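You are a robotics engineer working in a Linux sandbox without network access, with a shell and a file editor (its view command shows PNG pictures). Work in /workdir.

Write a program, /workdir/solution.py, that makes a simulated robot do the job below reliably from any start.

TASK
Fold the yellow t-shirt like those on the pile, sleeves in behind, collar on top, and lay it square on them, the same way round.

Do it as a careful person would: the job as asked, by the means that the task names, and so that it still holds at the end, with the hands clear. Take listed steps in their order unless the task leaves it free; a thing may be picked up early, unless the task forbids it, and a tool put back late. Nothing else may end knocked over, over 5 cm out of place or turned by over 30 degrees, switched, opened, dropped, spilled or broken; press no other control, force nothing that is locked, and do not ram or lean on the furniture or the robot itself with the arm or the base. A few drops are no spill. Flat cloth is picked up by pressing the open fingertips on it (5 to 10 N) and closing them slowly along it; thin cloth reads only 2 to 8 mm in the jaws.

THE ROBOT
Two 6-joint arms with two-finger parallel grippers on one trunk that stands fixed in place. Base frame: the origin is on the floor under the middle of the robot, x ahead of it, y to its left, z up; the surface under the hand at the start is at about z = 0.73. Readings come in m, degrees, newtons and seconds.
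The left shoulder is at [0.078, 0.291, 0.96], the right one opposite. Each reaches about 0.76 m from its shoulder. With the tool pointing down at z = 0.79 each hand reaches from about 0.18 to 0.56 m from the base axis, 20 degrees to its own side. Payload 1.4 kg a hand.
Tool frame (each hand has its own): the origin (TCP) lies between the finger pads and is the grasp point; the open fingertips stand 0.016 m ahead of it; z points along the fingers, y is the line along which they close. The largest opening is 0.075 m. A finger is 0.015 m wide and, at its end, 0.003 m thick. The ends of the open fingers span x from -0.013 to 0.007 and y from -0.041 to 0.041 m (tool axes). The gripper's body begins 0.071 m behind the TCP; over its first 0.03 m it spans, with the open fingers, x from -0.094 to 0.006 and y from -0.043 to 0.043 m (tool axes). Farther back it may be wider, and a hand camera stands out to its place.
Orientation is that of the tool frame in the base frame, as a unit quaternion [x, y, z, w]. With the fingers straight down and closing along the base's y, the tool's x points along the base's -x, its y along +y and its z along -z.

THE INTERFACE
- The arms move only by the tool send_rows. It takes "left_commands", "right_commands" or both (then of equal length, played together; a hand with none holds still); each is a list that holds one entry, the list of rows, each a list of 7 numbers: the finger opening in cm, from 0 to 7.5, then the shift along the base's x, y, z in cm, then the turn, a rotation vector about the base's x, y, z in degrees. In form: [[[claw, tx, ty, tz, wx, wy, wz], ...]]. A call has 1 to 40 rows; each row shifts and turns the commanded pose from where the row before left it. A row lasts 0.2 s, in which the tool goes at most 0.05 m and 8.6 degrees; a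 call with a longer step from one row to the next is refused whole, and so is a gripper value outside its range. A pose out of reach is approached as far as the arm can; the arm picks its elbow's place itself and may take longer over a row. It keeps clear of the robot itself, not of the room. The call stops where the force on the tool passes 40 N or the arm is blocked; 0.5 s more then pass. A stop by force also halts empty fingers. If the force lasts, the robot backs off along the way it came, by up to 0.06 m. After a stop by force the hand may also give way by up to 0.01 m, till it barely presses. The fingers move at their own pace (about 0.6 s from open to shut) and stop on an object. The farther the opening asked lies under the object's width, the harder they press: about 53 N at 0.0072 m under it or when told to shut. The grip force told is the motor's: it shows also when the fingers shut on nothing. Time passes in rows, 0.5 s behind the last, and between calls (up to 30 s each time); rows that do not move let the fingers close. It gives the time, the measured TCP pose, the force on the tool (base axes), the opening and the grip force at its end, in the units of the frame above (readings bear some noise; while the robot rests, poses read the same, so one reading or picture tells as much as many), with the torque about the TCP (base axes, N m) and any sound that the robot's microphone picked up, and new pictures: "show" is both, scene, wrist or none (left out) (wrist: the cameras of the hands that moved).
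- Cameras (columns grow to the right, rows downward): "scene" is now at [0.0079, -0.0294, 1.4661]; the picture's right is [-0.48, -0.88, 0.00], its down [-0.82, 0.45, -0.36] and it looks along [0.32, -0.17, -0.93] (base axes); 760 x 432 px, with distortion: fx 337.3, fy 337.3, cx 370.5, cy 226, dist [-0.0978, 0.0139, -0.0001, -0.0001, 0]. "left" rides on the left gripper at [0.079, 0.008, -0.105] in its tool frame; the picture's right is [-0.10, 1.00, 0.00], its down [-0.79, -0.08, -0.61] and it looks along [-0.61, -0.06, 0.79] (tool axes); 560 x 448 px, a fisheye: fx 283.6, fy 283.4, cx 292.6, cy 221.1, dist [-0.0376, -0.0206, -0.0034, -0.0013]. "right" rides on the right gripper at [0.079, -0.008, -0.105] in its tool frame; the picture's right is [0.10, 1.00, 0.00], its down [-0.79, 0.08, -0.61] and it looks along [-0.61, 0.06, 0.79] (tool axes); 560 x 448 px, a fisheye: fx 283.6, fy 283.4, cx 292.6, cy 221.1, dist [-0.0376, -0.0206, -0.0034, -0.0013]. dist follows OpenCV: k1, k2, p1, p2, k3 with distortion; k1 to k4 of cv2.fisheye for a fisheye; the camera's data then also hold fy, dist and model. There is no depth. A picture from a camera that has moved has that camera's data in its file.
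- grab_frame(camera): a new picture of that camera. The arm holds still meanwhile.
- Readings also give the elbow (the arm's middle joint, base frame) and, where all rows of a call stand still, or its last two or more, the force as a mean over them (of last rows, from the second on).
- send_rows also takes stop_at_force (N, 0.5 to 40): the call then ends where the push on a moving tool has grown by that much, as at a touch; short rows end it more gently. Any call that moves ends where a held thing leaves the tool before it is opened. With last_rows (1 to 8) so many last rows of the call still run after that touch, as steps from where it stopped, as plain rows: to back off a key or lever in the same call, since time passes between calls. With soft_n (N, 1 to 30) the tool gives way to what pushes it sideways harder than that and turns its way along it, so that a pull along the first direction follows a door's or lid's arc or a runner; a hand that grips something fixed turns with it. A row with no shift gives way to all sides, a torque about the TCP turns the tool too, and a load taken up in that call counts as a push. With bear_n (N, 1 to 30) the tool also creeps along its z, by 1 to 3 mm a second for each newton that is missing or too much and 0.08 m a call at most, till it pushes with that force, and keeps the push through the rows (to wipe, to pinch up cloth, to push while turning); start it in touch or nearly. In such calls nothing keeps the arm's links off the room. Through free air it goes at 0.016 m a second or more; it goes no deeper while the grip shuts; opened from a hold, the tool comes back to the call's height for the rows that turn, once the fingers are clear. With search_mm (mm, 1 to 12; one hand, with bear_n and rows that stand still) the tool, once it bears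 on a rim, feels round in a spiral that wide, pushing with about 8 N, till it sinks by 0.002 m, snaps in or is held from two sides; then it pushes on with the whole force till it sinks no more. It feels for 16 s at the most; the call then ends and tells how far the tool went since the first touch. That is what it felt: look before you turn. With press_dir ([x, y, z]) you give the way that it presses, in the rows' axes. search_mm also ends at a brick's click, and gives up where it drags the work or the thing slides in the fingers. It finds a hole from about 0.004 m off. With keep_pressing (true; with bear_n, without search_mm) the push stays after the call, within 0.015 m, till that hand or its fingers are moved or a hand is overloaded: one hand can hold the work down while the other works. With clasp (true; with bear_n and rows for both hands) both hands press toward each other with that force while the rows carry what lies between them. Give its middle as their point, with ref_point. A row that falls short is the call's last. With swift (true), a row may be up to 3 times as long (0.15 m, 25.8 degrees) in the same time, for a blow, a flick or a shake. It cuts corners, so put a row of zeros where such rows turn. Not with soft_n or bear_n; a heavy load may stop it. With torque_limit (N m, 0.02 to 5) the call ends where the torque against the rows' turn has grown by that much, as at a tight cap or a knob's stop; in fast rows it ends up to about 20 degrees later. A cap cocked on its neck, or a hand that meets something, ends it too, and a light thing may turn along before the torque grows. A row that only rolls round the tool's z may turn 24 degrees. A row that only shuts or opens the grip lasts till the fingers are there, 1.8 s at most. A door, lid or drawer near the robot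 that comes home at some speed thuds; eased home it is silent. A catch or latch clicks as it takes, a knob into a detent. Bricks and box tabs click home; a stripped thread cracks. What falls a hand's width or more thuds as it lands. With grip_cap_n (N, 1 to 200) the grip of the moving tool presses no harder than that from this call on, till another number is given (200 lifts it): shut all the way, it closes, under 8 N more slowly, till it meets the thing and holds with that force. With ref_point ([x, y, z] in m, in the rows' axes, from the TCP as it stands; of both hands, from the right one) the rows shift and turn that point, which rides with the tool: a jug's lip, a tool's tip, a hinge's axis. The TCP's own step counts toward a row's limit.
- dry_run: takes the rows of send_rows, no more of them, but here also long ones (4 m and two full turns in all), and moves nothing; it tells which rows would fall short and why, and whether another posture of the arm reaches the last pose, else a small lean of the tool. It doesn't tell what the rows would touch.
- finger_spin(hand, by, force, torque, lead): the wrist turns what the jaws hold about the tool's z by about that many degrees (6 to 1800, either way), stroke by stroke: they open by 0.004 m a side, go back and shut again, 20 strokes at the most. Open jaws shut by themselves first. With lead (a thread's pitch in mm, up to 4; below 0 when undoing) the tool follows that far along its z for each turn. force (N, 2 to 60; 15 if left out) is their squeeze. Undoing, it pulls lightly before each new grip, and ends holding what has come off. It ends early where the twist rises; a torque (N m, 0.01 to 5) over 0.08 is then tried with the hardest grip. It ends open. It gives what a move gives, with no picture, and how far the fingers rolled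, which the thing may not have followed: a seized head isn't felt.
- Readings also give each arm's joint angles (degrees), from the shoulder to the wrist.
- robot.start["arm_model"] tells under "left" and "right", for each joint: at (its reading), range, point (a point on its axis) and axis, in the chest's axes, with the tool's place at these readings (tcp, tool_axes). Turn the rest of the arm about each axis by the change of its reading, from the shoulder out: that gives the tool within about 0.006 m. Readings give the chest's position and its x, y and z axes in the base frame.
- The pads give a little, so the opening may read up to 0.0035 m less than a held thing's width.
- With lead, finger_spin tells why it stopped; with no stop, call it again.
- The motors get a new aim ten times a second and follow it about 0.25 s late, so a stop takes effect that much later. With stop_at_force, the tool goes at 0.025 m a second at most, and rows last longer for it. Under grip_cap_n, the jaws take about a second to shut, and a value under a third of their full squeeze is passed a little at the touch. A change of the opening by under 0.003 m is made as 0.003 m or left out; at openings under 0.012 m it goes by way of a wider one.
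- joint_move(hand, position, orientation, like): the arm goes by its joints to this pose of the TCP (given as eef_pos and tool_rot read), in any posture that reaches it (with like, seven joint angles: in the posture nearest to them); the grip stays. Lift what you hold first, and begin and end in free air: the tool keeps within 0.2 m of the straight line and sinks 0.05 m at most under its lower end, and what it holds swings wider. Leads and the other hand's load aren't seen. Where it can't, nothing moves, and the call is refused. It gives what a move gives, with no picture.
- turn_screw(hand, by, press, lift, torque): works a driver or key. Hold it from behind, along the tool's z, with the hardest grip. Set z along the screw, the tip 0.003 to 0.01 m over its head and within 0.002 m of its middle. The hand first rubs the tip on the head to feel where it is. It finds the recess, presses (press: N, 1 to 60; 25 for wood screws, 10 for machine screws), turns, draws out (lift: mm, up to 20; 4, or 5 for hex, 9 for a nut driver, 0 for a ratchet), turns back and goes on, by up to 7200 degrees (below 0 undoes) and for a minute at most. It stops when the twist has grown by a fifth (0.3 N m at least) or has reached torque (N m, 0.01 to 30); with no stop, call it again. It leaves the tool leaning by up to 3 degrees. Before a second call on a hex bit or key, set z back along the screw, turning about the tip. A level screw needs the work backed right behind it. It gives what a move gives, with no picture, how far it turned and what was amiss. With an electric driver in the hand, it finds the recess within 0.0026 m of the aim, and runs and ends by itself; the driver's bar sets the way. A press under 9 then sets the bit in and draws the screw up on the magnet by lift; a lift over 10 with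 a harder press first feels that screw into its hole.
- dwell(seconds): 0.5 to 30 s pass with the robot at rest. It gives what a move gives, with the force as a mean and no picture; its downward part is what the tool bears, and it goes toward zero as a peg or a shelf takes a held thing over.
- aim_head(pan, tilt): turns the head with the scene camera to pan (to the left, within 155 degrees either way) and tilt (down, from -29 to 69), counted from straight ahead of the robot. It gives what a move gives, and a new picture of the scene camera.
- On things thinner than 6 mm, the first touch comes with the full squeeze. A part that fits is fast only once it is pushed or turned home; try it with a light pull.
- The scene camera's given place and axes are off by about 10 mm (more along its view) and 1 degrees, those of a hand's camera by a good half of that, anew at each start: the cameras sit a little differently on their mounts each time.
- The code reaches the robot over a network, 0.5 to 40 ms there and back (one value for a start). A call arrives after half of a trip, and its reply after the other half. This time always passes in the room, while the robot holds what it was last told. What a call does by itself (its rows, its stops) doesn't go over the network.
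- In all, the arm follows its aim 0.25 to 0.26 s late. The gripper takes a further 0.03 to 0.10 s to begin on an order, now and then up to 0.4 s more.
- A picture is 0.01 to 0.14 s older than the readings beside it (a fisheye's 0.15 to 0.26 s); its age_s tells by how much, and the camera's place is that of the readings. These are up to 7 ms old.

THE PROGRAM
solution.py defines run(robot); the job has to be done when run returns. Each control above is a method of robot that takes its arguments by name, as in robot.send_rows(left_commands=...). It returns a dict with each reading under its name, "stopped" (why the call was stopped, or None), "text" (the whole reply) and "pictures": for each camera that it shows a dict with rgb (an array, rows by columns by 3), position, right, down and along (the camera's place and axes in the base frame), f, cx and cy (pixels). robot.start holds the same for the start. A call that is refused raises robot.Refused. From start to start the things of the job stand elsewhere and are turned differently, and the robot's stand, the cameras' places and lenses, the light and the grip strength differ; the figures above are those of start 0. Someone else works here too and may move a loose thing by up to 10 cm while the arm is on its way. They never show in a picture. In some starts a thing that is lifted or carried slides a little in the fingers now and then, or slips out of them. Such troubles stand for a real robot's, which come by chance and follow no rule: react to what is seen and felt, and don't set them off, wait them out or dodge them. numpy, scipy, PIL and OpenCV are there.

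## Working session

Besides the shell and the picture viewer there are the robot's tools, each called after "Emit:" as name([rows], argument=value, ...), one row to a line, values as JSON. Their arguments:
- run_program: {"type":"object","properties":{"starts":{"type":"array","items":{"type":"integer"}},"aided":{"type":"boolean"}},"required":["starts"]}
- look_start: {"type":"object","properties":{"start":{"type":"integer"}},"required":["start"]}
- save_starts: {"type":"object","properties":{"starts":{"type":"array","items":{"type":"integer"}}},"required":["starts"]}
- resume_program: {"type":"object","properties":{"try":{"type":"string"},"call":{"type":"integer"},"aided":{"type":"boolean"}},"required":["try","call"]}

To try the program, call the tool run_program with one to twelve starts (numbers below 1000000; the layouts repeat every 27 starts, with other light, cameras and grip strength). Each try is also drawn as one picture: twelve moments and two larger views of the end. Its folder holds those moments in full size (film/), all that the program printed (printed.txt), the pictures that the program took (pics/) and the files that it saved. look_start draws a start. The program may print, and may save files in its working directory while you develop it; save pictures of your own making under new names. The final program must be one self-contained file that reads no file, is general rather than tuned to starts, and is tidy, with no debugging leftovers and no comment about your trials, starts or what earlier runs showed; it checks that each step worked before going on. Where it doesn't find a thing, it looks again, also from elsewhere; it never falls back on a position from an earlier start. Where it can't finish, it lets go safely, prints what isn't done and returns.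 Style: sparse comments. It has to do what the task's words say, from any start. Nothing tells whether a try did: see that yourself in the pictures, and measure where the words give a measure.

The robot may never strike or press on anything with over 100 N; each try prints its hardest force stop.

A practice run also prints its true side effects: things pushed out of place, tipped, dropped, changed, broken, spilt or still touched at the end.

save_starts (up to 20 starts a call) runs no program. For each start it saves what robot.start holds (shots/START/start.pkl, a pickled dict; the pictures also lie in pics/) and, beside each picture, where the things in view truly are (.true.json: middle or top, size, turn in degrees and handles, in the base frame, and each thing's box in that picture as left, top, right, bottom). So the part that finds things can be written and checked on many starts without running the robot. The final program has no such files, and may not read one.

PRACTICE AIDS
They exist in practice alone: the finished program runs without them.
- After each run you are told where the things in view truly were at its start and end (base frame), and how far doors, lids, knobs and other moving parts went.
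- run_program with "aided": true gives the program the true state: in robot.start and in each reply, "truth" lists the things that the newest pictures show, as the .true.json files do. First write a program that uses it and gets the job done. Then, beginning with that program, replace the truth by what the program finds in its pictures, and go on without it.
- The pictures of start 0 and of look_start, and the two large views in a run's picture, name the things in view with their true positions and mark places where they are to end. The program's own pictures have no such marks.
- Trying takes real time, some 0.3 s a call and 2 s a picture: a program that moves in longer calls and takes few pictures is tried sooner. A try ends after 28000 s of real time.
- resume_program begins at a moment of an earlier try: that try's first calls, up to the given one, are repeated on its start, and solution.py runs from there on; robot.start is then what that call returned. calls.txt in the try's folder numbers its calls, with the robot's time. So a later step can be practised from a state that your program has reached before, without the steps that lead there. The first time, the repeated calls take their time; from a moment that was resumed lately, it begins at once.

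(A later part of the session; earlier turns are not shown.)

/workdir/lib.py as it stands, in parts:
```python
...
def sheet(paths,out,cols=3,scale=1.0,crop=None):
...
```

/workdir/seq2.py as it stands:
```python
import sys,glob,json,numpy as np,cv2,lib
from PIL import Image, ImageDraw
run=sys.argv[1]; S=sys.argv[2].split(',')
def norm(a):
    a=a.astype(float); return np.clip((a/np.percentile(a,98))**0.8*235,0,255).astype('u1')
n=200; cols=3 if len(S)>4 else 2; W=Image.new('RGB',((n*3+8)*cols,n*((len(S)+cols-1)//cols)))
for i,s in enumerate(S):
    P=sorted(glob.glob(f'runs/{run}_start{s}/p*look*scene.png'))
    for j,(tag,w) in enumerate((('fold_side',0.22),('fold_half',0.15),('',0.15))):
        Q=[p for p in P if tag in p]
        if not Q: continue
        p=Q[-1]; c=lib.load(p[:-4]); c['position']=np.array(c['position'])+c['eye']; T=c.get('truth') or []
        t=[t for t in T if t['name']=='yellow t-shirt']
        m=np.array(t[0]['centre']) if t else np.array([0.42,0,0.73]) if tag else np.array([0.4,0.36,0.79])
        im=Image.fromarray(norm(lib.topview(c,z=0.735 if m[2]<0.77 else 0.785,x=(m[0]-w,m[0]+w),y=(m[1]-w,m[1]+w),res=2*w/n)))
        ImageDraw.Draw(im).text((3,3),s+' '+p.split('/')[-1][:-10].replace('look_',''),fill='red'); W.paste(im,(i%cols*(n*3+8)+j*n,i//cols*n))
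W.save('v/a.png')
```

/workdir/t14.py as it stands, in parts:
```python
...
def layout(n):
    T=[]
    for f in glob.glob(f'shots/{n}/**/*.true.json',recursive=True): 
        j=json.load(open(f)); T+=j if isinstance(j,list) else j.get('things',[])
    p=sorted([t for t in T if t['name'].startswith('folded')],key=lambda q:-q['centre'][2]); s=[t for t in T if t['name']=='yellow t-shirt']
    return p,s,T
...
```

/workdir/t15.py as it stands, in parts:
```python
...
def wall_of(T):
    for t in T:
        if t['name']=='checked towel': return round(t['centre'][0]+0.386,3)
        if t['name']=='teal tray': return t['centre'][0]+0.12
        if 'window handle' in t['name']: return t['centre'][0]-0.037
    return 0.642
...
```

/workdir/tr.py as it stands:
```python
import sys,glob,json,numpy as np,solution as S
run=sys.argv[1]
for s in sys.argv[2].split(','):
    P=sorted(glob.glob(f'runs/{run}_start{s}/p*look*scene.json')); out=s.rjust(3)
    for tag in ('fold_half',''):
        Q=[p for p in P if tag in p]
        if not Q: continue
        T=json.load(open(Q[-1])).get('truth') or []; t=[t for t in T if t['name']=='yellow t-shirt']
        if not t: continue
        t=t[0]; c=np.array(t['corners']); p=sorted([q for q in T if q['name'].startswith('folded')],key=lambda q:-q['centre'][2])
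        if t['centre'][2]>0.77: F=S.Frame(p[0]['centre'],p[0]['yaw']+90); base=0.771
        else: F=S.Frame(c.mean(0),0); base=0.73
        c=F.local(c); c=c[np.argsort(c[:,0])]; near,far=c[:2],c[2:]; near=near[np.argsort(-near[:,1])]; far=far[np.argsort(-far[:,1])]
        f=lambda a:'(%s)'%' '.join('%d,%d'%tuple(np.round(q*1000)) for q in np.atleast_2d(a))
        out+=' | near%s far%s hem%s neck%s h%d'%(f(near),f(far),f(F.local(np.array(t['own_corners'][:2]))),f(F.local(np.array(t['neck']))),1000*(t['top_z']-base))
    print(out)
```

```bash
cd /workdir && cat t14.py | head -20; python3 - <<'E'
from t15 import *
for n in range(27):
    p,s,T=layout(n)
    print(n,'pile',np.round(p[0]['centre'][:2],3),round(p[0]['yaw']+90),'n',len(p),'shirt',np.round(s['centre'][:2],3) if isinstance(s,dict) else s,round(s['yaw']+90) if isinstance(s,dict) else '', 'wall',wall_of(T),[ (t['name'][:12],np.round(t['centre'][:2],2).tolist()) for t in T if 'shirt' not in t['name'] and 0.1<t['centre'][0]<0.7 and 0.7<t['centre'][2]<0.9])
E
python3 seq2.py 027 16,5,21,4,13,18
```

```text
import pickle,json,glob,numpy as np,sys
import solution as S
from solution import *
def layout(n):
    T=[]
    for f in glob.glob(f'shots/{n}/**/*.true.json',recursive=True): 
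        j=json.load(open(f)); T+=j if isinstance(j,list) else j.get('things',[])
    p=sorted([t for t in T if t['name'].startswith('folded')],key=lambda q:-q['centre'][2]); s=[t for t in T if t['name']=='yellow t-shirt']
    return p,s,T
if __name__=='__main__':
    for n in range(27):
        p,s,T=layout(n); print(n,[(q['centre'],q['yaw']+90) for q in p[:1]],s[0]['neck'] if s else '')
0 pile [0.483 0.358] 16 n 6 shirt [{'name': 'yellow t-shirt', 'centre': [0.416, -0.025, 0.732], 'corners': [[0.507, -0.26, 0.733], [0.527, 0.2, 0.733], [0.218, 0.134, 0.732], [0.204, -0.167, 0.732]], 'top_z': 0.739, 'own_corners': [[0.218, 0.134, 0.732], [0.204, -0.167, 0.732], [0.507, -0.26, 0.733], [0.527, 0.2, 0.733]], 'lies_open': 1.0, 'neck': [0.596, -0.033, 0.732], 'box': [198, 132, 384, 306]}, {'name': 'yellow t-shirt', 'centre': [0.416, -0.025, 0.732], 'corners': [[0.507, -0.26, 0.733], [0.527, 0.2, 0.733], [0.218, 0.134, 0.732], [0.204, -0.167, 0.732]], 'top_z': 0.739, 'own_corners': [[0.218, 0.134, 0.732], [0.204, -0.167, 0.732], [0.507, -0.26, 0.733], [0.527, 0.2, 0.733]], 'lies_open': 1.0, 'neck': [0.596, -0.033, 0.732], 'box': [228, -11, 552, 270]}, {'name': 'yellow t-shirt', 'centre': [0.416, -0.025, 0.732], 'corners': [[0.507, -0.26, 0.733], [0.527, 0.2, 0.733], [0.218, 0.134, 0.732], [0.204, -0.167, 0.732]], 'top_z': 0.739, 'own_corners': [[0.218, 0.134, 0.732], [0.204, -0.167, 0.732], [0.507, -0.26, 0.733], [0.527, 0.2, 0.733]], 'lies_open': 1.0, 'neck': [0.596, -0.033, 0.732], 'box': [54, 14, 334, 254]}]  wall 0.642 [('checked towe', [0.26, -0.44]), ('teal tray', [0.52, -0.46]), ('checked towe', [0.26, -0.44]), ('teal tray', [0.52, -0.46]), ('checked towe', [0.26, -0.44]), ('teal tray', [0.52, -0.46])]
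1 pile [0.499 0.364] -27 n 6 shirt [{'name': 'yellow t-shirt', 'centre': [0.476, -0.083, 0.732], 'corners': [[0.533, -0.328, 0.733], [0.617, 0.125, 0.733], [0.302, 0.103, 0.732], [0.247, -0.194, 0.732]], 'top_z': 0.739, 'own_corners': [[0.302, 0.103, 0.732], [0.247, -0.194, 0.732], [0.533, -0.328, 0.733], [0.617, 0.125, 0.733]], 'lies_open': 1.0, 'neck': [0.653, -0.116, 0.732], 'box': [247, 104, 443, 270]}, {'name': 'yellow t-shirt', 'centre': [0.476, -0.083, 0.732], 'corners': [[0.533, -0.328, 0.733], [0.617, 0.125, 0.733], [0.302, 0.103, 0.732], [0.247, -0.194, 0.732]], 'top_z': 0.739, 'own_corners': [[0.302, 0.103, 0.732], [0.247, -0.194, 0.732], [0.533, -0.328, 0.733], [0.617, 0.125, 0.733]], 'lies_open': 1.0, 'neck': [0.653, -0.116, 0.732], 'box': [227, 38, 498, 277]}, {'name': 'yellow t-shirt', 'centre': [0.476, -0.083, 0.732], 'corners': [[0.533, -0.328, 0.733], [0.617, 0.125, 0.733], [0.302, 0.103, 0.732], [0.247, -0.194, 0.732]], 'top_z': 0.739, 'own_corners': [[0.302, 0.103, 0.732], [0.247, -0.194, 0.732], [0.533, -0.328, 0.733], [0.617, 0.125, 0.733]], 'lies_open': 1.0, 'neck': [0.653, -0.116, 0.732], 'box': [71, 60, 324, 292]}]  wall 0.743 [('checked towe', [0.36, -0.49]), ('checked towe', [0.36, -0.49]), ('checked towe', [0.36, -0.49])]
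2 pile [0.348 0.448] 7 n 6 shirt [{'name': 'yellow t-shirt', 'centre': [0.426, 0.018, 0.732], 'corners': [[0.255, -0.17, 0.732], [0.57, -0.188, 0.733], [0.479, 0.263, 0.733], [0.195, 0.125, 0.732]], 'top_z': 0.739, 'own_corners': [[0.195, 0.125, 0.732], [0.255, -0.17, 0.732], [0.57, -0.188, 0.733], [0.479, 0.263, 0.733]], 'lies_open': 1.0, 'neck': [0.602, 0.053, 0.732], 'box': [236, 128, 458, 321]}, {'name': 'yellow t-shirt', 'centre': [0.426, 0.018, 0.732], 'corners': [[0.255, -0.17, 0.732], [0.57, -0.188, 0.733], [0.479, 0.263, 0.733], [0.195, 0.125, 0.732]], 'top_z': 0.739, 'own_corners': [[0.195, 0.125, 0.732], [0.255, -0.17, 0.732], [0.57, -0.188, 0.733], [0.479, 0.263, 0.733]], 'lies_open': 1.0, 'neck': [0.602, 0.053, 0.732], 'box': [210, 21, 501, 295]}, {'name': 'yellow t-shirt', 'centre': [0.426, 0.018, 0.732], 'corners': [[0.255, -0.17, 0.732], [0.57, -0.188, 0.733], [0.479, 0.263, 0.733], [0.195, 0.125, 0.732]], 'top_z': 0.739, 'own_corners': [[0.195, 0.125, 0.732], [0.255, -0.17, 0.732], [0.57, -0.188, 0.733], [0.479, 0.263, 0.733]], 'lies_open': 1.0, 'neck': [0.602, 0.053, 0.732], 'box': [75, 29, 355, 276]}]  wall 0.692 [('checked towe', [0.31, -0.39]), ('checked towe', [0.31, -0.39]), ('checked towe', [0.31, -0.39])]
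3 pile [0.376 0.347] 5 n 6 shirt [{'name': 'yellow t-shirt', 'centre': [0.403, -0.061, 0.732], 'corners': [[0.202, -0.217, 0.732], [0.51, -0.288, 0.733], [0.497, 0.172, 0.733], [0.194, 0.084, 0.732]], 'top_z': 0.739, 'own_corners': [[0.194, 0.084, 0.732], [0.202, -0.217, 0.732], [0.51, -0.288, 0.733], [0.497, 0.172, 0.733]], 'lies_open': 1.0, 'neck': [0.583, -0.056, 0.732], 'box': [225, 132, 449, 327]}, {'name': 'yellow t-shirt', 'centre': [0.403, -0.061, 0.732], 'corners': [[0.202, -0.217, 0.732], [0.51, -0.288, 0.733], [0.497, 0.172, 0.733], [0.194, 0.084, 0.732]], 'top_z': 0.739, 'own_corners': [[0.194, 0.084, 0.732], [0.202, -0.217, 0.732], [0.51, -0.288, 0.733], [0.497, 0.172, 0.733]], 'lies_open': 1.0, 'neck': [0.583, -0.056, 0.732], 'box': [197, -19, 537, 251]}, {'name': 'yellow t-shirt', 'centre': [0.403, -0.061, 0.732], 'corners': [[0.202, -0.217, 0.732], [0.51, -0.288, 0.733], [0.497, 0.172, 0.733], [0.194, 0.084, 0.732]], 'top_z': 0.739, 'own_corners': [[0.194, 0.084, 0.732], [0.202, -0.217, 0.732], [0.51, -0.288, 0.733], [0.497, 0.172, 0.733]], 'lies_open': 1.0, 'neck': [0.583, -0.056, 0.732], 'box': [51, 23, 316, 259]}]  wall 0.642 [('checked towe', [0.26, -0.44]), ('teal tray', [0.52, -0.46]), ('checked towe', [0.26, -0.44]), ('teal tray', [0.52, -0.46]), ('checked towe', [0.26, -0.44]), ('teal tray', [0.52, -0.46])]
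4 pile [0.351 0.29 ] 8 n 6 shirt [{'name': 'yellow t-shirt', 'centre': [0.401, -0.084, 0.732], 'corners': [[0.493, -0.318, 0.733], [0.51, 0.142, 0.733], [0.202, 0.074, 0.732], [0.19, -0.227, 0.732]], 'top_z': 0.739, 'own_corners': [[0.202, 0.074, 0.732], [0.19, -0.227, 0.732], [0.493, -0.318, 0.733], [0.51, 0.142, 0.733]], 'lies_open': 1.0, 'neck': [0.581, -0.091, 0.732], 'box': [343, 200, 549, 397]}, {'name': 'yellow t-shirt', 'centre': [0.401, -0.084, 0.732], 'corners': [[0.493, -0.318, 0.733], [0.51, 0.142, 0.733], [0.202, 0.074, 0.732], [0.19, -0.227, 0.732]], 'top_z': 0.739, 'own_corners': [[0.202, 0.074, 0.732], [0.19, -0.227, 0.732], [0.493, -0.318, 0.733], [0.51, 0.142, 0.733]], 'lies_open': 1.0, 'neck': [0.581, -0.091, 0.732], 'box': [242, 15, 540, 277]}, {'name': 'yellow t-shirt', 'centre': [0.401, -0.084, 0.732], 'corners': [[0.493, -0.318, 0.733], [0.51, 0.142, 0.733], [0.202, 0.074, 0.732], [0.19, -0.227, 0.732]], 'top_z': 0.739, 'own_corners': [[0.202, 0.074, 0.732], [0.19, -0.227, 0.732], [0.493, -0.318, 0.733], [0.51, 0.142, 0.733]], 'lies_open': 1.0, 'neck': [0.581, -0.091, 0.732], 'box': [70, 34, 370, 296]}]  wall 0.642 [('checked towe', [0.26, -0.54]), ('teal tray', [0.52, -0.56]), ('checked towe', [0.26, -0.54]), ('teal tray', [0.52, -0.56]), ('checked towe', [0.26, -0.54]), ('teal tray', [0.52, -0.56])]
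5 pile [0.356 0.284] -13 n 6 shirt [{'name': 'yellow t-shirt', 'centre': [0.382, -0.122, 0.732], 'corners': [[0.184, -0.282, 0.732], [0.493, -0.347, 0.733], [0.472, 0.113, 0.733], [0.17, 0.019, 0.732]], 'top_z': 0.739, 'own_corners': [[0.17, 0.019, 0.732], [0.184, -0.282, 0.732], [0.493, -0.347, 0.733], [0.472, 0.113, 0.733]], 'lies_open': 1.0, 'neck': [0.562, -0.113, 0.732], 'box': [293, 136, 487, 317]}, {'name': 'yellow t-shirt', 'centre': [0.382, -0.122, 0.732], 'corners': [[0.184, -0.282, 0.732], [0.493, -0.347, 0.733], [0.472, 0.113, 0.733], [0.17, 0.019, 0.732]], 'top_z': 0.739, 'own_corners': [[0.17, 0.019, 0.732], [0.184, -0.282, 0.732], [0.493, -0.347, 0.733], [0.472, 0.113, 0.733]], 'lies_open': 1.0, 'neck': [0.562, -0.113, 0.732], 'box': [186, -21, 505, 226]}, {'name': 'yellow t-shirt', 'centre': [0.382, -0.122, 0.732], 'corners': [[0.184, -0.282, 0.732], [0.493, -0.347, 0.733], [0.472, 0.113, 0.733], [0.17, 0.019, 0.732]], 'top_z': 0.739, 'own_corners': [[0.17, 0.019, 0.732], [0.184, -0.282, 0.732], [0.493, -0.347, 0.733], [0.472, 0.113, 0.733]], 'lies_open': 1.0, 'neck': [0.562, -0.113, 0.732], 'box': [57, 19, 354, 274]}]  wall 0.693 [('checked towe', [0.31, -0.54]), ('checked towe', [0.31, -0.54]), ('checked towe', [0.31, -0.54])]
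6 pile [0.408 0.45 ] 6 n 6 shirt [{'name': 'yellow t-shirt', 'centre': [0.382, 0.021, 0.732], 'corners': [[0.174, -0.125, 0.733], [0.478, -0.212, 0.733], [0.488, 0.249, 0.733], [0.18, 0.176, 0.732]], 'top_z': 0.739, 'own_corners': [[0.18, 0.176, 0.732], [0.174, -0.125, 0.733], [0.478, -0.212, 0.733], [0.488, 0.249, 0.733]], 'lies_open': 1.0, 'neck': [0.562, 0.017, 0.732], 'box': [281, 151, 465, 306]}, {'name': 'yellow t-shirt', 'centre': [0.382, 0.021, 0.732], 'corners': [[0.174, -0.125, 0.733], [0.478, -0.212, 0.733], [0.488, 0.249, 0.733], [0.18, 0.176, 0.732]], 'top_z': 0.739, 'own_corners': [[0.18, 0.176, 0.732], [0.174, -0.125, 0.733], [0.478, -0.212, 0.733], [0.488, 0.249, 0.733]], 'lies_open': 1.0, 'neck': [0.562, 0.017, 0.732], 'box': [207, -10, 536, 272]}, {'name': 'yellow t-shirt', 'centre': [0.382, 0.021, 0.732], 'corners': [[0.174, -0.125, 0.733], [0.478, -0.212, 0.733], [0.488, 0.249, 0.733], [0.18, 0.176, 0.732]], 'top_z': 0.739, 'own_corners': [[0.18, 0.176, 0.732], [0.174, -0.125, 0.733], [0.478, -0.212, 0.733], [0.488, 0.249, 0.733]], 'lies_open': 1.0, 'neck': [0.562, 0.017, 0.732], 'box': [52, 13, 318, 259]}]  wall 0.643 [('checked towe', [0.26, -0.39]), ('teal tray', [0.52, -0.41]), ('checked towe', [0.26, -0.39]), ('teal tray', [0.52, -0.41]), ('checked towe', [0.26, -0.39]), ('teal tray', [0.52, -0.41])]
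7 pile [0.512 0.317] -14 n 6 shirt [{'name': 'yellow t-shirt', 'centre': [0.492, -0.072, 0.732], 'corners': [[0.306, -0.245, 0.732], [0.619, -0.289, 0.733], [0.565, 0.169, 0.733], [0.271, 0.054, 0.732]], 'top_z': 0.739, 'own_corners': [[0.271, 0.054, 0.732], [0.306, -0.245, 0.732], [0.619, -0.289, 0.733], [0.565, 0.169, 0.733]], 'lies_open': 1.0, 'neck': [0.671, -0.051, 0.732], 'box': [282, 119, 480, 293]}, {'name': 'yellow t-shirt', 'centre': [0.492, -0.072, 0.732], 'corners': [[0.306, -0.245, 0.732], [0.619, -0.289, 0.733], [0.565, 0.169, 0.733], [0.271, 0.054, 0.732]], 'top_z': 0.739, 'own_corners': [[0.271, 0.054, 0.732], [0.306, -0.245, 0.732], [0.619, -0.289, 0.733], [0.565, 0.169, 0.733]], 'lies_open': 1.0, 'neck': [0.671, -0.051, 0.732], 'box': [219, 52, 504, 297]}, {'name': 'yellow t-shirt', 'centre': [0.492, -0.072, 0.732], 'corners': [[0.306, -0.245, 0.732], [0.619, -0.289, 0.733], [0.565, 0.169, 0.733], [0.271, 0.054, 0.732]], 'top_z': 0.739, 'own_corners': [[0.271, 0.054, 0.732], [0.306, -0.245, 0.732], [0.619, -0.289, 0.733], [0.565, 0.169, 0.733]], 'lies_open': 1.0, 'neck': [0.671, -0.051, 0.732], 'box': [78, 64, 345, 277]}]  wall 0.742 [('checked towe', [0.36, -0.49]), ('checked towe', [0.36, -0.49]), ('checked towe', [0.36, -0.49])]
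8 pile [0.388 0.383] 23 n 6 shirt [{'name': 'yellow t-shirt', 'centre': [0.425, 0.026, 0.732], 'corners': [[0.224, -0.13, 0.732], [0.532, -0.201, 0.733], [0.519, 0.259, 0.733], [0.216, 0.171, 0.732]], 'top_z': 0.739, 'own_corners': [[0.216, 0.171, 0.732], [0.224, -0.13, 0.732], [0.532, -0.201, 0.733], [0.519, 0.259, 0.733]], 'lies_open': 1.0, 'neck': [0.605, 0.031, 0.732], 'box': [275, 151, 458, 297]}, {'name': 'yellow t-shirt', 'centre': [0.425, 0.026, 0.732], 'corners': [[0.224, -0.13, 0.732], [0.532, -0.201, 0.733], [0.519, 0.259, 0.733], [0.216, 0.171, 0.732]], 'top_z': 0.739, 'own_corners': [[0.216, 0.171, 0.732], [0.224, -0.13, 0.732], [0.532, -0.201, 0.733], [0.519, 0.259, 0.733]], 'lies_open': 1.0, 'neck': [0.605, 0.031, 0.732], 'box': [252, -11, 551, 267]}, {'name': 'yellow t-shirt', 'centre': [0.425, 0.026, 0.732], 'corners': [[0.224, -0.13, 0.732], [0.532, -0.201, 0.733], [0.519, 0.259, 0.733], [0.216, 0.171, 0.732]], 'top_z': 0.739, 'own_corners': [[0.216, 0.171, 0.732], [0.224, -0.13, 0.732], [0.532, -0.201, 0.733], [0.519, 0.259, 0.733]], 'lies_open': 1.0, 'neck': [0.605, 0.031, 0.732], 'box': [23, -37, 361, 255]}]  wall 0.642 [('checked towe', [0.26, -0.44]), ('teal tray', [0.52, -0.46]), ('checked towe', [0.26, -0.44]), ('teal tray', [0.52, -0.46]), ('checked towe', [0.26, -0.44]), ('teal tray', [0.52, -0.46])]
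9 pile [0.529 0.25 ] 16 n 6 shirt [{'name': 'yellow t-shirt', 'centre': [0.455, -0.098, 0.732], 'corners': [[0.275, -0.279, 0.732], [0.59, -0.31, 0.733], [0.519, 0.145, 0.733], [0.229, 0.019, 0.732]], 'top_z': 0.739, 'own_corners': [[0.229, 0.019, 0.732], [0.275, -0.279, 0.732], [0.59, -0.31, 0.733], [0.519, 0.145, 0.733]], 'lies_open': 1.0, 'neck': [0.633, -0.071, 0.732], 'box': [242, 131, 424, 285]}, {'name': 'yellow t-shirt', 'centre': [0.455, -0.098, 0.732], 'corners': [[0.275, -0.279, 0.732], [0.59, -0.31, 0.733], [0.519, 0.145, 0.733], [0.229, 0.019, 0.732]], 'top_z': 0.739, 'own_corners': [[0.229, 0.019, 0.732], [0.275, -0.279, 0.732], [0.59, -0.31, 0.733], [0.519, 0.145, 0.733]], 'lies_open': 1.0, 'neck': [0.633, -0.071, 0.732], 'box': [236, 28, 519, 289]}, {'name': 'yellow t-shirt', 'centre': [0.455, -0.098, 0.732], 'corners': [[0.275, -0.279, 0.732], [0.59, -0.31, 0.733], [0.519, 0.145, 0.733], [0.229, 0.019, 0.732]], 'top_z': 0.739, 'own_corners': [[0.229, 0.019, 0.732], [0.275, -0.279, 0.732], [0.59, -0.31, 0.733], [0.519, 0.145, 0.733]], 'lies_open': 1.0, 'neck': [0.633, -0.071, 0.732], 'box': [53, 39, 352, 300]}]  wall 0.692 [('checked towe', [0.31, -0.54]), ('checked towe', [0.31, -0.54]), ('checked towe', [0.31, -0.54])]
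10 pile [0.394 0.407] -6 n 6 shirt [{'name': 'yellow t-shirt', 'centre': [0.411, -0.02, 0.732], 'corners': [[0.202, -0.166, 0.732], [0.506, -0.253, 0.733], [0.517, 0.208, 0.733], [0.209, 0.135, 0.732]], 'top_z': 0.739, 'own_corners': [[0.209, 0.135, 0.732], [0.202, -0.166, 0.732], [0.506, -0.253, 0.733], [0.517, 0.208, 0.733]], 'lies_open': 1.0, 'neck': [0.591, -0.024, 0.732], 'box': [288, 146, 492, 314]}, {'name': 'yellow t-shirt', 'centre': [0.411, -0.02, 0.732], 'corners': [[0.202, -0.166, 0.732], [0.506, -0.253, 0.733], [0.517, 0.208, 0.733], [0.209, 0.135, 0.732]], 'top_z': 0.739, 'own_corners': [[0.209, 0.135, 0.732], [0.202, -0.166, 0.732], [0.506, -0.253, 0.733], [0.517, 0.208, 0.733]], 'lies_open': 1.0, 'neck': [0.591, -0.024, 0.732], 'box': [236, 4, 548, 288]}, {'name': 'yellow t-shirt', 'centre': [0.411, -0.02, 0.732], 'corners': [[0.202, -0.166, 0.732], [0.506, -0.253, 0.733], [0.517, 0.208, 0.733], [0.209, 0.135, 0.732]], 'top_z': 0.739, 'own_corners': [[0.209, 0.135, 0.732], [0.202, -0.166, 0.732], [0.506, -0.253, 0.733], [0.517, 0.208, 0.733]], 'lies_open': 1.0, 'neck': [0.591, -0.024, 0.732], 'box': [62, 28, 354, 272]}]  wall 0.642 [('checked towe', [0.26, -0.44]), ('teal tray', [0.52, -0.46]), ('checked towe', [0.26, -0.44]), ('teal tray', [0.52, -0.46]), ('checked towe', [0.26, -0.44]), ('teal tray', [0.52, -0.46])]
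11 pile [0.422 0.313] 15 n 6 shirt [{'name': 'yellow t-shirt', 'centre': [0.382, -0.053, 0.732], 'corners': [[0.183, -0.212, 0.732], [0.492, -0.279, 0.733], [0.473, 0.181, 0.733], [0.171, 0.089, 0.732]], 'top_z': 0.739, 'own_corners': [[0.171, 0.089, 0.732], [0.183, -0.212, 0.732], [0.492, -0.279, 0.733], [0.473, 0.181, 0.733]], 'lies_open': 1.0, 'neck': [0.562, -0.045, 0.732], 'box': [206, 135, 438, 326]}, {'name': 'yellow t-shirt', 'centre': [0.382, -0.053, 0.732], 'corners': [[0.183, -0.212, 0.732], [0.492, -0.279, 0.733], [0.473, 0.181, 0.733], [0.171, 0.089, 0.732]], 'top_z': 0.739, 'own_corners': [[0.171, 0.089, 0.732], [0.183, -0.212, 0.732], [0.492, -0.279, 0.733], [0.473, 0.181, 0.733]], 'lies_open': 1.0, 'neck': [0.562, -0.045, 0.732], 'box': [219, -22, 545, 259]}, {'name': 'yellow t-shirt', 'centre': [0.382, -0.053, 0.732], 'corners': [[0.183, -0.212, 0.732], [0.492, -0.279, 0.733], [0.473, 0.181, 0.733], [0.171, 0.089, 0.732]], 'top_z': 0.739, 'own_corners': [[0.171, 0.089, 0.732], [0.183, -0.212, 0.732], [0.492, -0.279, 0.733], [0.473, 0.181, 0.733]], 'lies_open': 1.0, 'neck': [0.562, -0.045, 0.732], 'box': [31, -12, 354, 268]}]  wall 0.692 [('checked towe', [0.31, -0.49]), ('teal tray', [0.57, -0.51]), ('checked towe', [0.31, -0.49]), ('teal tray', [0.57, -0.51]), ('checked towe', [0.31, -0.49]), ('teal tray', [0.57, -0.51])]
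< truncated lines 25-29 >
..., [0.582, 0.188, 0.733]], 'lies_open': 1.0, 'neck': [0.646, -0.047, 0.732], 'box': [232, 127, 423, 307]}, {'name': 'yellow t-shirt', 'centre': [0.466, -0.034, 0.732], 'corners': [[0.551, -0.271, 0.733], [0.582, 0.188, 0.733], [0.271, 0.129, 0.732], [0.251, -0.171, 0.732]], 'top_z': 0.739, 'own_corners': [[0.271, 0.129, 0.732], [0.251, -0.171, 0.732], [0.551, -0.271, 0.733], [0.582, 0.188, 0.733]], 'lies_open': 1.0, 'neck': [0.646, -0.047, 0.732], 'box': [243, 52, 503, 267]}, {'name': 'yellow t-shirt', 'centre': [0.466, -0.034, 0.732], 'corners': [[0.551, -0.271, 0.733], [0.582, 0.188, 0.733], [0.271, 0.129, 0.732], [0.251, -0.171, 0.732]], 'top_z': 0.739, 'own_corners': [[0.271, 0.129, 0.732], [0.251, -0.171, 0.732], [0.551, -0.271, 0.733], [0.582, 0.188, 0.733]], 'lies_open': 1.0, 'neck': [0.646, -0.047, 0.732], 'box': [72, 65, 361, 299]}]  wall 0.692 [('checked towe', [0.31, -0.49]), ('checked towe', [0.31, -0.49]), ('checked towe', [0.31, -0.49])]
17 pile [0.493 0.47 ] -10 n 6 shirt [{'name': 'yellow t-shirt', 'centre': [0.472, 0.069, 0.732], 'corners': [[0.276, -0.093, 0.732], [0.586, -0.155, 0.733], [0.559, 0.305, 0.733], [0.259, 0.208, 0.732]], 'top_z': 0.739, 'own_corners': [[0.259, 0.208, 0.732], [0.276, -0.093, 0.732], [0.586, -0.155, 0.733], [0.559, 0.305, 0.733]], 'lies_open': 1.0, 'neck': [0.652, 0.079, 0.732], 'box': [275, 112, 482, 279]}, {'name': 'yellow t-shirt', 'centre': [0.472, 0.069, 0.732], 'corners': [[0.276, -0.093, 0.732], [0.586, -0.155, 0.733], [0.559, 0.305, 0.733], [0.259, 0.208, 0.732]], 'top_z': 0.739, 'own_corners': [[0.259, 0.208, 0.732], [0.276, -0.093, 0.732], [0.586, -0.155, 0.733], [0.559, 0.305, 0.733]], 'lies_open': 1.0, 'neck': [0.652, 0.079, 0.732], 'box': [256, 89, 518, 316]}, {'name': 'yellow t-shirt',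 'centre': [0.472, 0.069, 0.732], 'corners': [[0.276, -0.093, 0.732], [0.586, -0.155, 0.733], [0.559, 0.305, 0.733], [0.259, 0.208, 0.732]], 'top_z': 0.739, 'own_corners': [[0.259, 0.208, 0.732], [0.276, -0.093, 0.732], [0.586, -0.155, 0.733], [0.559, 0.305, 0.733]], 'lies_open': 1.0, 'neck': [0.652, 0.079, 0.732], 'box': [88, 39, 364, 287]}]  wall 0.742 [('checked towe', [0.36, -0.39]), ('checked towe', [0.36, -0.39]), ('checked towe', [0.36, -0.39])]
18 pile [0.346 0.38 ] 16 n 6 shirt [{'name': 'yellow t-shirt', 'centre': [0.462, -0.008, 0.732], 'corners': [[0.261, -0.164, 0.732], [0.569, -0.235, 0.733], [0.556, 0.225, 0.733], [0.252, 0.137, 0.732]], 'top_z': 0.739, 'own_corners': [[0.252, 0.137, 0.732], [0.261, -0.164, 0.732], [0.569, -0.235, 0.733], [0.556, 0.225, 0.733]], 'lies_open': 1.0, 'neck': [0.642, -0.003, 0.732], 'box': [230, 127, 416, 290]}, {'name': 'yellow t-shirt', 'centre': [0.462, -0.008, 0.732], 'corners': [[0.261, -0.164, 0.732], [0.569, -0.235, 0.733], [0.556, 0.225, 0.733], [0.252, 0.137, 0.732]], 'top_z': 0.739, 'own_corners': [[0.252, 0.137, 0.732], [0.261, -0.164, 0.732], [0.569, -0.235, 0.733], [0.556, 0.225, 0.733]], 'lies_open': 1.0, 'neck': [0.642, -0.003, 0.732], 'box': [221, 101, 458, 290]}, {'name': 'yellow t-shirt', 'centre': [0.462, -0.008, 0.732], 'corners': [[0.261, -0.164, 0.732], [0.569, -0.235, 0.733], [0.556, 0.225, 0.733], [0.252, 0.137, 0.732]], 'top_z': 0.739, 'own_corners': [[0.252, 0.137, 0.732], [0.261, -0.164, 0.732], [0.569, -0.235, 0.733], [0.556, 0.225, 0.733]], 'lies_open': 1.0, 'neck': [0.642, -0.003, 0.732], 'box': [90, 65, 346, 271]}]  wall 0.693 [('checked towe', [0.31, -0.44]), ('checked towe', [0.31, -0.44]), ('checked towe', [0.31, -0.44])]
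19 pile [0.468 0.353] 6 n 6 shirt [{'name': 'yellow t-shirt', 'centre': [0.409, 0.01, 0.732], 'corners': [[0.21, -0.149, 0.732], [0.519, -0.216, 0.733], [0.501, 0.244, 0.733], [0.198, 0.152, 0.732]], 'top_z': 0.739, 'own_corners': [[0.198, 0.152, 0.732], [0.21, -0.149, 0.732], [0.519, -0.216, 0.733], [0.501, 0.244, 0.733]], 'lies_open': 1.0, 'neck': [0.589, 0.017, 0.732], 'box': [288, 142, 471, 314]}, {'name': 'yellow t-shirt', 'centre': [0.409, 0.01, 0.732], 'corners': [[0.21, -0.149, 0.732], [0.519, -0.216, 0.733], [0.501, 0.244, 0.733], [0.198, 0.152, 0.732]], 'top_z': 0.739, 'own_corners': [[0.198, 0.152, 0.732], [0.21, -0.149, 0.732], [0.519, -0.216, 0.733], [0.501, 0.244, 0.733]], 'lies_open': 1.0, 'neck': [0.589, 0.017, 0.732], 'box': [250, 49, 519, 280]}, {'name': 'yellow t-shirt', 'centre': [0.409, 0.01, 0.732], 'corners': [[0.21, -0.149, 0.732], [0.519, -0.216, 0.733], [0.501, 0.244, 0.733], [0.198, 0.152, 0.732]], 'top_z': 0.739, 'own_corners': [[0.198, 0.152, 0.732], [0.21, -0.149, 0.732], [0.519, -0.216, 0.733], [0.501, 0.244, 0.733]], 'lies_open': 1.0, 'neck': [0.589, 0.017, 0.732], 'box': [128, 47, 409, 264]}]  wall 0.642 [('checked towe', [0.26, -0.44]), ('checked towe', [0.26, -0.44]), ('checked towe', [0.26, -0.44])]
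20 pile [0.316 0.335] 11 n 6 shirt [{'name': 'yellow t-shirt', 'centre': [0.406, -0.05, 0.732], 'corners': [[0.489, -0.287, 0.733], [0.524, 0.172, 0.733], [0.213, 0.116, 0.732], [0.19, -0.184, 0.732]], 'top_z': 0.739, 'own_corners': [[0.213, 0.116, 0.732], [0.19, -0.184, 0.732], [0.489, -0.287, 0.733], [0.524, 0.172, 0.733]], 'lies_open': 1.0, 'neck': [0.585, -0.063, 0.732], 'box': [277, 133, 470, 321]}, {'name': 'yellow t-shirt', 'centre': [0.406, -0.05, 0.732], 'corners': [[0.489, -0.287, 0.733], [0.524, 0.172, 0.733], [0.213, 0.116, 0.732], [0.19, -0.184, 0.732]], 'top_z': 0.739, 'own_corners': [[0.213, 0.116, 0.732], [0.19, -0.184, 0.732], [0.489, -0.287, 0.733], [0.524, 0.172, 0.733]], 'lies_open': 1.0, 'neck': [0.585, -0.063, 0.732], 'box': [223, 31, 488, 266]}, {'name': 'yellow t-shirt', 'centre': [0.406, -0.05, 0.732], 'corners': [[0.489, -0.287, 0.733], [0.524, 0.172, 0.733], [0.213, 0.116, 0.732], [0.19, -0.184, 0.732]], 'top_z': 0.739, 'own_corners': [[0.213, 0.116, 0.732], [0.19, -0.184, 0.732], [0.489, -0.287, 0.733], [0.524, 0.172, 0.733]], 'lies_open': 1.0, 'neck': [0.585, -0.063, 0.732], 'box': [99, 45, 379, 269]}]  wall 0.642 [('checked towe', [0.26, -0.49]), ('checked towe', [0.26, -0.49]), ('checked towe', [0.26, -0.49])]
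21 pile [0.376 0.265] 27 n 6 shirt [{'name': 'yellow t-shirt', 'centre': [0.4, -0.119, 0.732], 'corners': [[0.455, -0.364, 0.733], [0.543, 0.088, 0.733], [0.227, 0.068, 0.732], [0.17, -0.228, 0.733]], 'top_z': 0.739, 'own_corners': [[0.227, 0.068, 0.732], [0.17, -0.228, 0.733], [0.455, -0.364, 0.733], [0.543, 0.088, 0.733]], 'lies_open': 1.0, 'neck': [0.576, -0.154, 0.732], 'box': [244, 95, 428, 266]}, {'name': 'yellow t-shirt', 'centre': [0.4, -0.119, 0.732], 'corners': [[0.455, -0.364, 0.733], [0.543, 0.088, 0.733], [0.227, 0.068, 0.732], [0.17, -0.228, 0.733]], 'top_z': 0.739, 'own_corners': [[0.227, 0.068, 0.732], [0.17, -0.228, 0.733], [0.455, -0.364, 0.733], [0.543, 0.088, 0.733]], 'lies_open': 1.0, 'neck': [0.576, -0.154, 0.732], 'box': [185, -14, 511, 246]}, {'name': 'yellow t-shirt', 'centre': [0.4, -0.119, 0.732], 'corners': [[0.455, -0.364, 0.733], [0.543, 0.088, 0.733], [0.227, 0.068, 0.732], [0.17, -0.228, 0.733]], 'top_z': 0.739, 'own_corners': [[0.227, 0.068, 0.732], [0.17, -0.228, 0.733], [0.455, -0.364, 0.733], [0.543, 0.088, 0.733]], 'lies_open': 1.0, 'neck': [0.576, -0.154, 0.732], 'box': [77, 50, 328, 275]}]  wall 0.642 [('checked towe', [0.26, -0.54]), ('checked towe', [0.26, -0.54]), ('checked towe', [0.26, -0.54])]
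22 pile [0.511 0.274] 32 n 6 shirt [{'name': 'yellow t-shirt', 'centre': [0.494, -0.13, 0.732], 'corners': [[0.576, -0.367, 0.733], [0.613, 0.092, 0.733], [0.302, 0.037, 0.732], [0.277, -0.263, 0.732]], 'top_z': 0.739, 'own_corners': [[0.302, 0.037, 0.732], [0.277, -0.263, 0.732], [0.576, -0.367, 0.733], [0.613, 0.092, 0.733]], 'lies_open': 1.0, 'neck': [0.673, -0.144, 0.732], 'box': [217, 117, 390, 271]}, {'name': 'yellow t-shirt', 'centre': [0.494, -0.13, 0.732], 'corners': [[0.576, -0.367, 0.733], [0.613, 0.092, 0.733], [0.302, 0.037, 0.732], [0.277, -0.263, 0.732]], 'top_z': 0.739, 'own_corners': [[0.302, 0.037, 0.732], [0.277, -0.263, 0.732], [0.576, -0.367, 0.733], [0.613, 0.092, 0.733]], 'lies_open': 1.0, 'neck': [0.673, -0.144, 0.732], 'box': [206, 56, 477, 289]}, {'name': 'yellow t-shirt', 'centre': [0.494, -0.13, 0.732], 'corners': [[0.576, -0.367, 0.733], [0.613, 0.092, 0.733], [0.302, 0.037, 0.732], [0.277, -0.263, 0.732]], 'top_z': 0.739, 'own_corners': [[0.302, 0.037, 0.732], [0.277, -0.263, 0.732], [0.576, -0.367, 0.733], [0.613, 0.092, 0.733]], 'lies_open': 1.0, 'neck': [0.673, -0.144, 0.732], 'box': [105, 136, 328, 314]}]  wall 0.742 [('checked towe', [0.36, -0.54]), ('checked towe', [0.36, -0.54]), ('checked towe', [0.36, -0.54])]
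23 pile [0.396 0.335] -2 n 6 shirt [{'name': 'yellow t-shirt', 'centre': [0.424, -0.065, 0.732], 'corners': [[0.23, -0.23, 0.732], [0.541, -0.287, 0.733], [0.508, 0.172, 0.733], [0.209, 0.071, 0.732]], 'top_z': 0.739, 'own_corners': [[0.209, 0.071, 0.732], [0.23, -0.23, 0.732], [0.541, -0.287, 0.733], [0.508, 0.172, 0.733]], 'lies_open': 1.0, 'neck': [0.603, -0.052, 0.732], 'box': [300, 144, 475, 305]}, {'name': 'yellow t-shirt', 'centre': [0.424, -0.065, 0.732], 'corners': [[0.23, -0.23, 0.732], [0.541, -0.287, 0.733], [0.508, 0.172, 0.733], [0.209, 0.071, 0.732]], 'top_z': 0.739, 'own_corners': [[0.209, 0.071, 0.732], [0.23, -0.23, 0.732], [0.541, -0.287, 0.733], [0.508, 0.172, 0.733]], 'lies_open': 1.0, 'neck': [0.603, -0.052, 0.732], 'box': [243, 40, 501, 261]}, {'name': 'yellow t-shirt', 'centre': [0.424, -0.065, 0.732], 'corners': [[0.23, -0.23, 0.732], [0.541, -0.287, 0.733], [0.508, 0.172, 0.733], [0.209, 0.071, 0.732]], 'top_z': 0.739, 'own_corners': [[0.209, 0.071, 0.732], [0.23, -0.23, 0.732], [0.541, -0.287, 0.733], [0.508, 0.172, 0.733]], 'lies_open': 1.0, 'neck': [0.603, -0.052, 0.732], 'box': [96, 59, 363, 271]}]  wall 0.642 [('checked towe', [0.26, -0.49]), ('teal tray', [0.52, -0.51]), ('checked towe', [0.26, -0.49]), ('teal tray', [0.52, -0.51]), ('checked towe', [0.26, -0.49]), ('teal tray', [0.52, -0.51])]
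24 pile [0.551 0.469] 2 n 6 shirt [{'name': 'yellow t-shirt', 'centre': [0.424, 0.062, 0.732], 'corners': [[0.491, -0.18, 0.733], [0.556, 0.276, 0.733], [0.242, 0.24, 0.732], [0.2, -0.058, 0.732]], 'top_z': 0.739, 'own_corners': [[0.242, 0.24, 0.732], [0.2, -0.058, 0.732], [0.491, -0.18, 0.733], [0.556, 0.276, 0.733]], 'lies_open': 1.0, 'neck': [0.602, 0.037, 0.732], 'box': [292, 119, 496, 294]}, {'name': 'yellow t-shirt', 'centre': [0.424, 0.062, 0.732], 'corners': [[0.491, -0.18, 0.733], [0.556, 0.276, 0.733], [0.242, 0.24, 0.732], [0.2, -0.058, 0.732]], 'top_z': 0.739, 'own_corners': [[0.242, 0.24, 0.732], [0.2, -0.058, 0.732], [0.491, -0.18, 0.733], [0.556, 0.276, 0.733]], 'lies_open': 1.0, 'neck': [0.602, 0.037, 0.732], 'box': [232, 65, 497, 290]}, {'name': 'yellow t-shirt', 'centre': [0.424, 0.062, 0.732], 'corners': [[0.491, -0.18, 0.733], [0.556, 0.276, 0.733], [0.242, 0.24, 0.732], [0.2, -0.058, 0.732]], 'top_z': 0.739, 'own_corners': [[0.242, 0.24, 0.732], [0.2, -0.058, 0.732], [0.491, -0.18, 0.733], [0.556, 0.276, 0.733]], 'lies_open': 1.0, 'neck': [0.602, 0.037, 0.732], 'box': [58, 21, 352, 285]}]  wall 0.692 [('checked towe', [0.31, -0.39]), ('checked towe', [0.31, -0.39]), ('checked towe', [0.31, -0.39])]
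25 pile [0.331 0.464] -12 n 6 shirt [{'name': 'yellow t-shirt', 'centre': [0.394, 0.031, 0.732], 'corners': [[0.217, -0.152, 0.732], [0.532, -0.179, 0.733], [0.454, 0.275, 0.733], [0.166, 0.144, 0.732]], 'top_z': 0.739, 'own_corners': [[0.166, 0.144, 0.732], [0.217, -0.152, 0.732], [0.532, -0.179, 0.733], [0.454, 0.275, 0.733]], 'lies_open': 1.0, 'neck': [0.571, 0.061, 0.732], 'box': [305, 117, 520, 311]}, {'name': 'yellow t-shirt', 'centre': [0.394, 0.031, 0.732], 'corners': [[0.217, -0.152, 0.732], [0.532, -0.179, 0.733], [0.454, 0.275, 0.733], [0.166, 0.144, 0.732]], 'top_z': 0.739, 'own_corners': [[0.166, 0.144, 0.732], [0.217, -0.152, 0.732], [0.532, -0.179, 0.733], [0.454, 0.275, 0.733]], 'lies_open': 1.0, 'neck': [0.571, 0.061, 0.732], 'box': [235, 53, 480, 273]}, {'name': 'yellow t-shirt', 'centre': [0.394, 0.031, 0.732], 'corners': [[0.217, -0.152, 0.732], [0.532, -0.179, 0.733], [0.454, 0.275, 0.733], [0.166, 0.144, 0.732]], 'top_z': 0.739, 'own_corners': [[0.166, 0.144, 0.732], [0.217, -0.152, 0.732], [0.532, -0.179, 0.733], [0.454, 0.275, 0.733]], 'lies_open': 1.0, 'neck': [0.571, 0.061, 0.732], 'box': [73, 2, 377, 251]}]  wall 0.642 [('checked towe', [0.26, -0.39]), ('checked towe', [0.26, -0.39]), ('checked towe', [0.26, -0.39])]
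26 pile [0.273 0.429] 7 n 6 shirt [{'name': 'yellow t-shirt', 'centre': [0.406, -0.012, 0.732], 'corners': [[0.201, -0.162, 0.732], [0.506, -0.243, 0.733], [0.507, 0.218, 0.733], [0.201, 0.139, 0.732]], 'top_z': 0.739, 'own_corners': [[0.201, 0.139, 0.732], [0.201, -0.162, 0.732], [0.506, -0.243, 0.733], [0.507, 0.218, 0.733]], 'lies_open': 1.0, 'neck': [0.586, -0.013, 0.732], 'box': [225, 150, 408, 314]}, {'name': 'yellow t-shirt', 'centre': [0.406, -0.012, 0.732], 'corners': [[0.201, -0.162, 0.732], [0.506, -0.243, 0.733], [0.507, 0.218, 0.733], [0.201, 0.139, 0.732]], 'top_z': 0.739, 'own_corners': [[0.201, 0.139, 0.732], [0.201, -0.162, 0.732], [0.506, -0.243, 0.733], [0.507, 0.218, 0.733]], 'lies_open': 1.0, 'neck': [0.586, -0.013, 0.732], 'box': [223, 23, 520, 270]}, {'name': 'yellow t-shirt', 'centre': [0.406, -0.012, 0.732], 'corners': [[0.201, -0.162, 0.732], [0.506, -0.243, 0.733], [0.507, 0.218, 0.733], [0.201, 0.139, 0.732]], 'top_z': 0.739, 'own_corners': [[0.201, 0.139, 0.732], [0.201, -0.162, 0.732], [0.506, -0.243, 0.733], [0.507, 0.218, 0.733]], 'lies_open': 1.0, 'neck': [0.586, -0.013, 0.732], 'box': [10, -36, 323, 259]}]  wall 0.642 [('checked towe', [0.26, -0.44]), ('checked towe', [0.26, -0.44]), ('checked towe', [0.26, -0.44])]
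```

View /workdir/v/a.png

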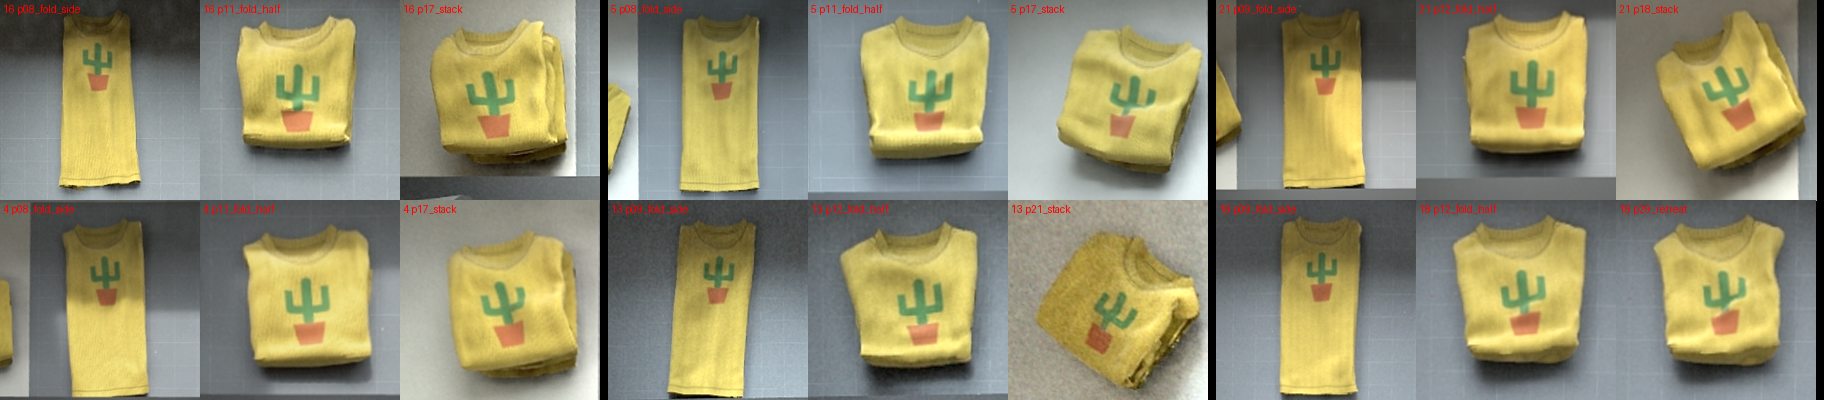

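```bash
cd /workdir && python3 tr.py 027 16,5,21,4,13,18,3,10,19,7,20,14 && python3 - <<'E'
import lib,glob
P=[sorted(glob.glob(f'runs/027_start{s}/p*_stack_scene.png'))[0] for s in (16,5,21,13)]
lib.sheet(P,'v/a.png',cols=4,scale=0.9,crop=(60,40,500,340))
E
```

```text
 16 | near(-85,78 -85,-78) far(83,82 88,-84) hem(6,40 76,-38) neck(88,-1) h43 | near(-89,92 -97,-67) far(83,82 77,-76) hem(11,61 55,-48) neck(84,5) h37
  5 | near(-100,75 -85,-81) far(87,94 97,-88) hem(44,62 56,-34) neck(101,-13) h48 | near(-91,85 -93,-84) far(81,86 86,-93) hem(43,48 44,-32) neck(88,-19) h44
 21 | near(-91,82 -93,-82) far(86,86 99,-85) hem(54,62 66,-43) neck(98,-9) h39 | near(-103,100 -97,-69) far(75,97 88,-63) hem(46,69 52,-17) neck(81,4) h40
  4 | near(-96,74 -81,-90) far(82,100 95,-83) hem(35,19 66,-34) neck(98,17) h38 | near(-96,91 -86,-84) far(78,97 76,-79) hem(35,40 51,-22) neck(91,23) h40
 13 | near(-90,74 -86,-82) far(78,104 99,-94) hem(65,55 56,-37) neck(103,0) h40 | near(-96,77 -103,-81) far(72,92 64,-97) hem(57,48 27,-32) neck(85,-13) h40
 18 | near(-94,68 -87,-75) far(80,102 101,-94) hem(62,42 52,-41) neck(106,9) h38 | near(-96,68 -91,-76) far(83,94 103,-86) hem(59,42 51,-47) neck(105,10) h38
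  3 | near(-79,79 -99,-82) far(82,96 94,-92) hem(27,17 51,-64) neck(100,5) h37 | near(-104,44 -90,-113) far(66,109 87,-75) hem(-73,-108 42,-31) neck(91,21) h47
 10 | near(-93,57 -69,-96) far(53,106 110,-66) hem(64,76 26,24) neck(98,10) h49 | near(-88,51 -90,-92) far(32,102 87,-77) hem(61,73 -11,2) neck(35,-88) h66
 19 | near(-92,92 -81,-70) far(98,76 76,-98) hem(30,84 33,3) neck(106,-18) h53 | near(-102,92 -56,-71) far(60,118 85,-47) hem(24,91 -5,-17) neck(76,23) h51
  7 | near(-104,74 -77,-88) far(78,109 102,-96) hem(45,78 48,-21) neck(107,-2) h38 | near(-113,82 -96,-86) far(63,97 68,-99) hem(34,67 30,-30) neck(55,-10) h38
 20 | near(-90,74 -83,-83) far(72,104 103,-94) hem(64,50 57,-40) neck(105,2) h42 | near(-82,95 -99,-70) far(80,91 83,-77) hem(0,-37 31,-23) neck(56,-3) h44
 14 | near(-94,68 -92,-76) far(83,102 103,-94) hem(22,13 50,-39) neck(107,2) h35 | near(-52,84 -98,-100) far(72,81 95,-90) hem(14,-100 35,-42) neck(89,-6) h44
```

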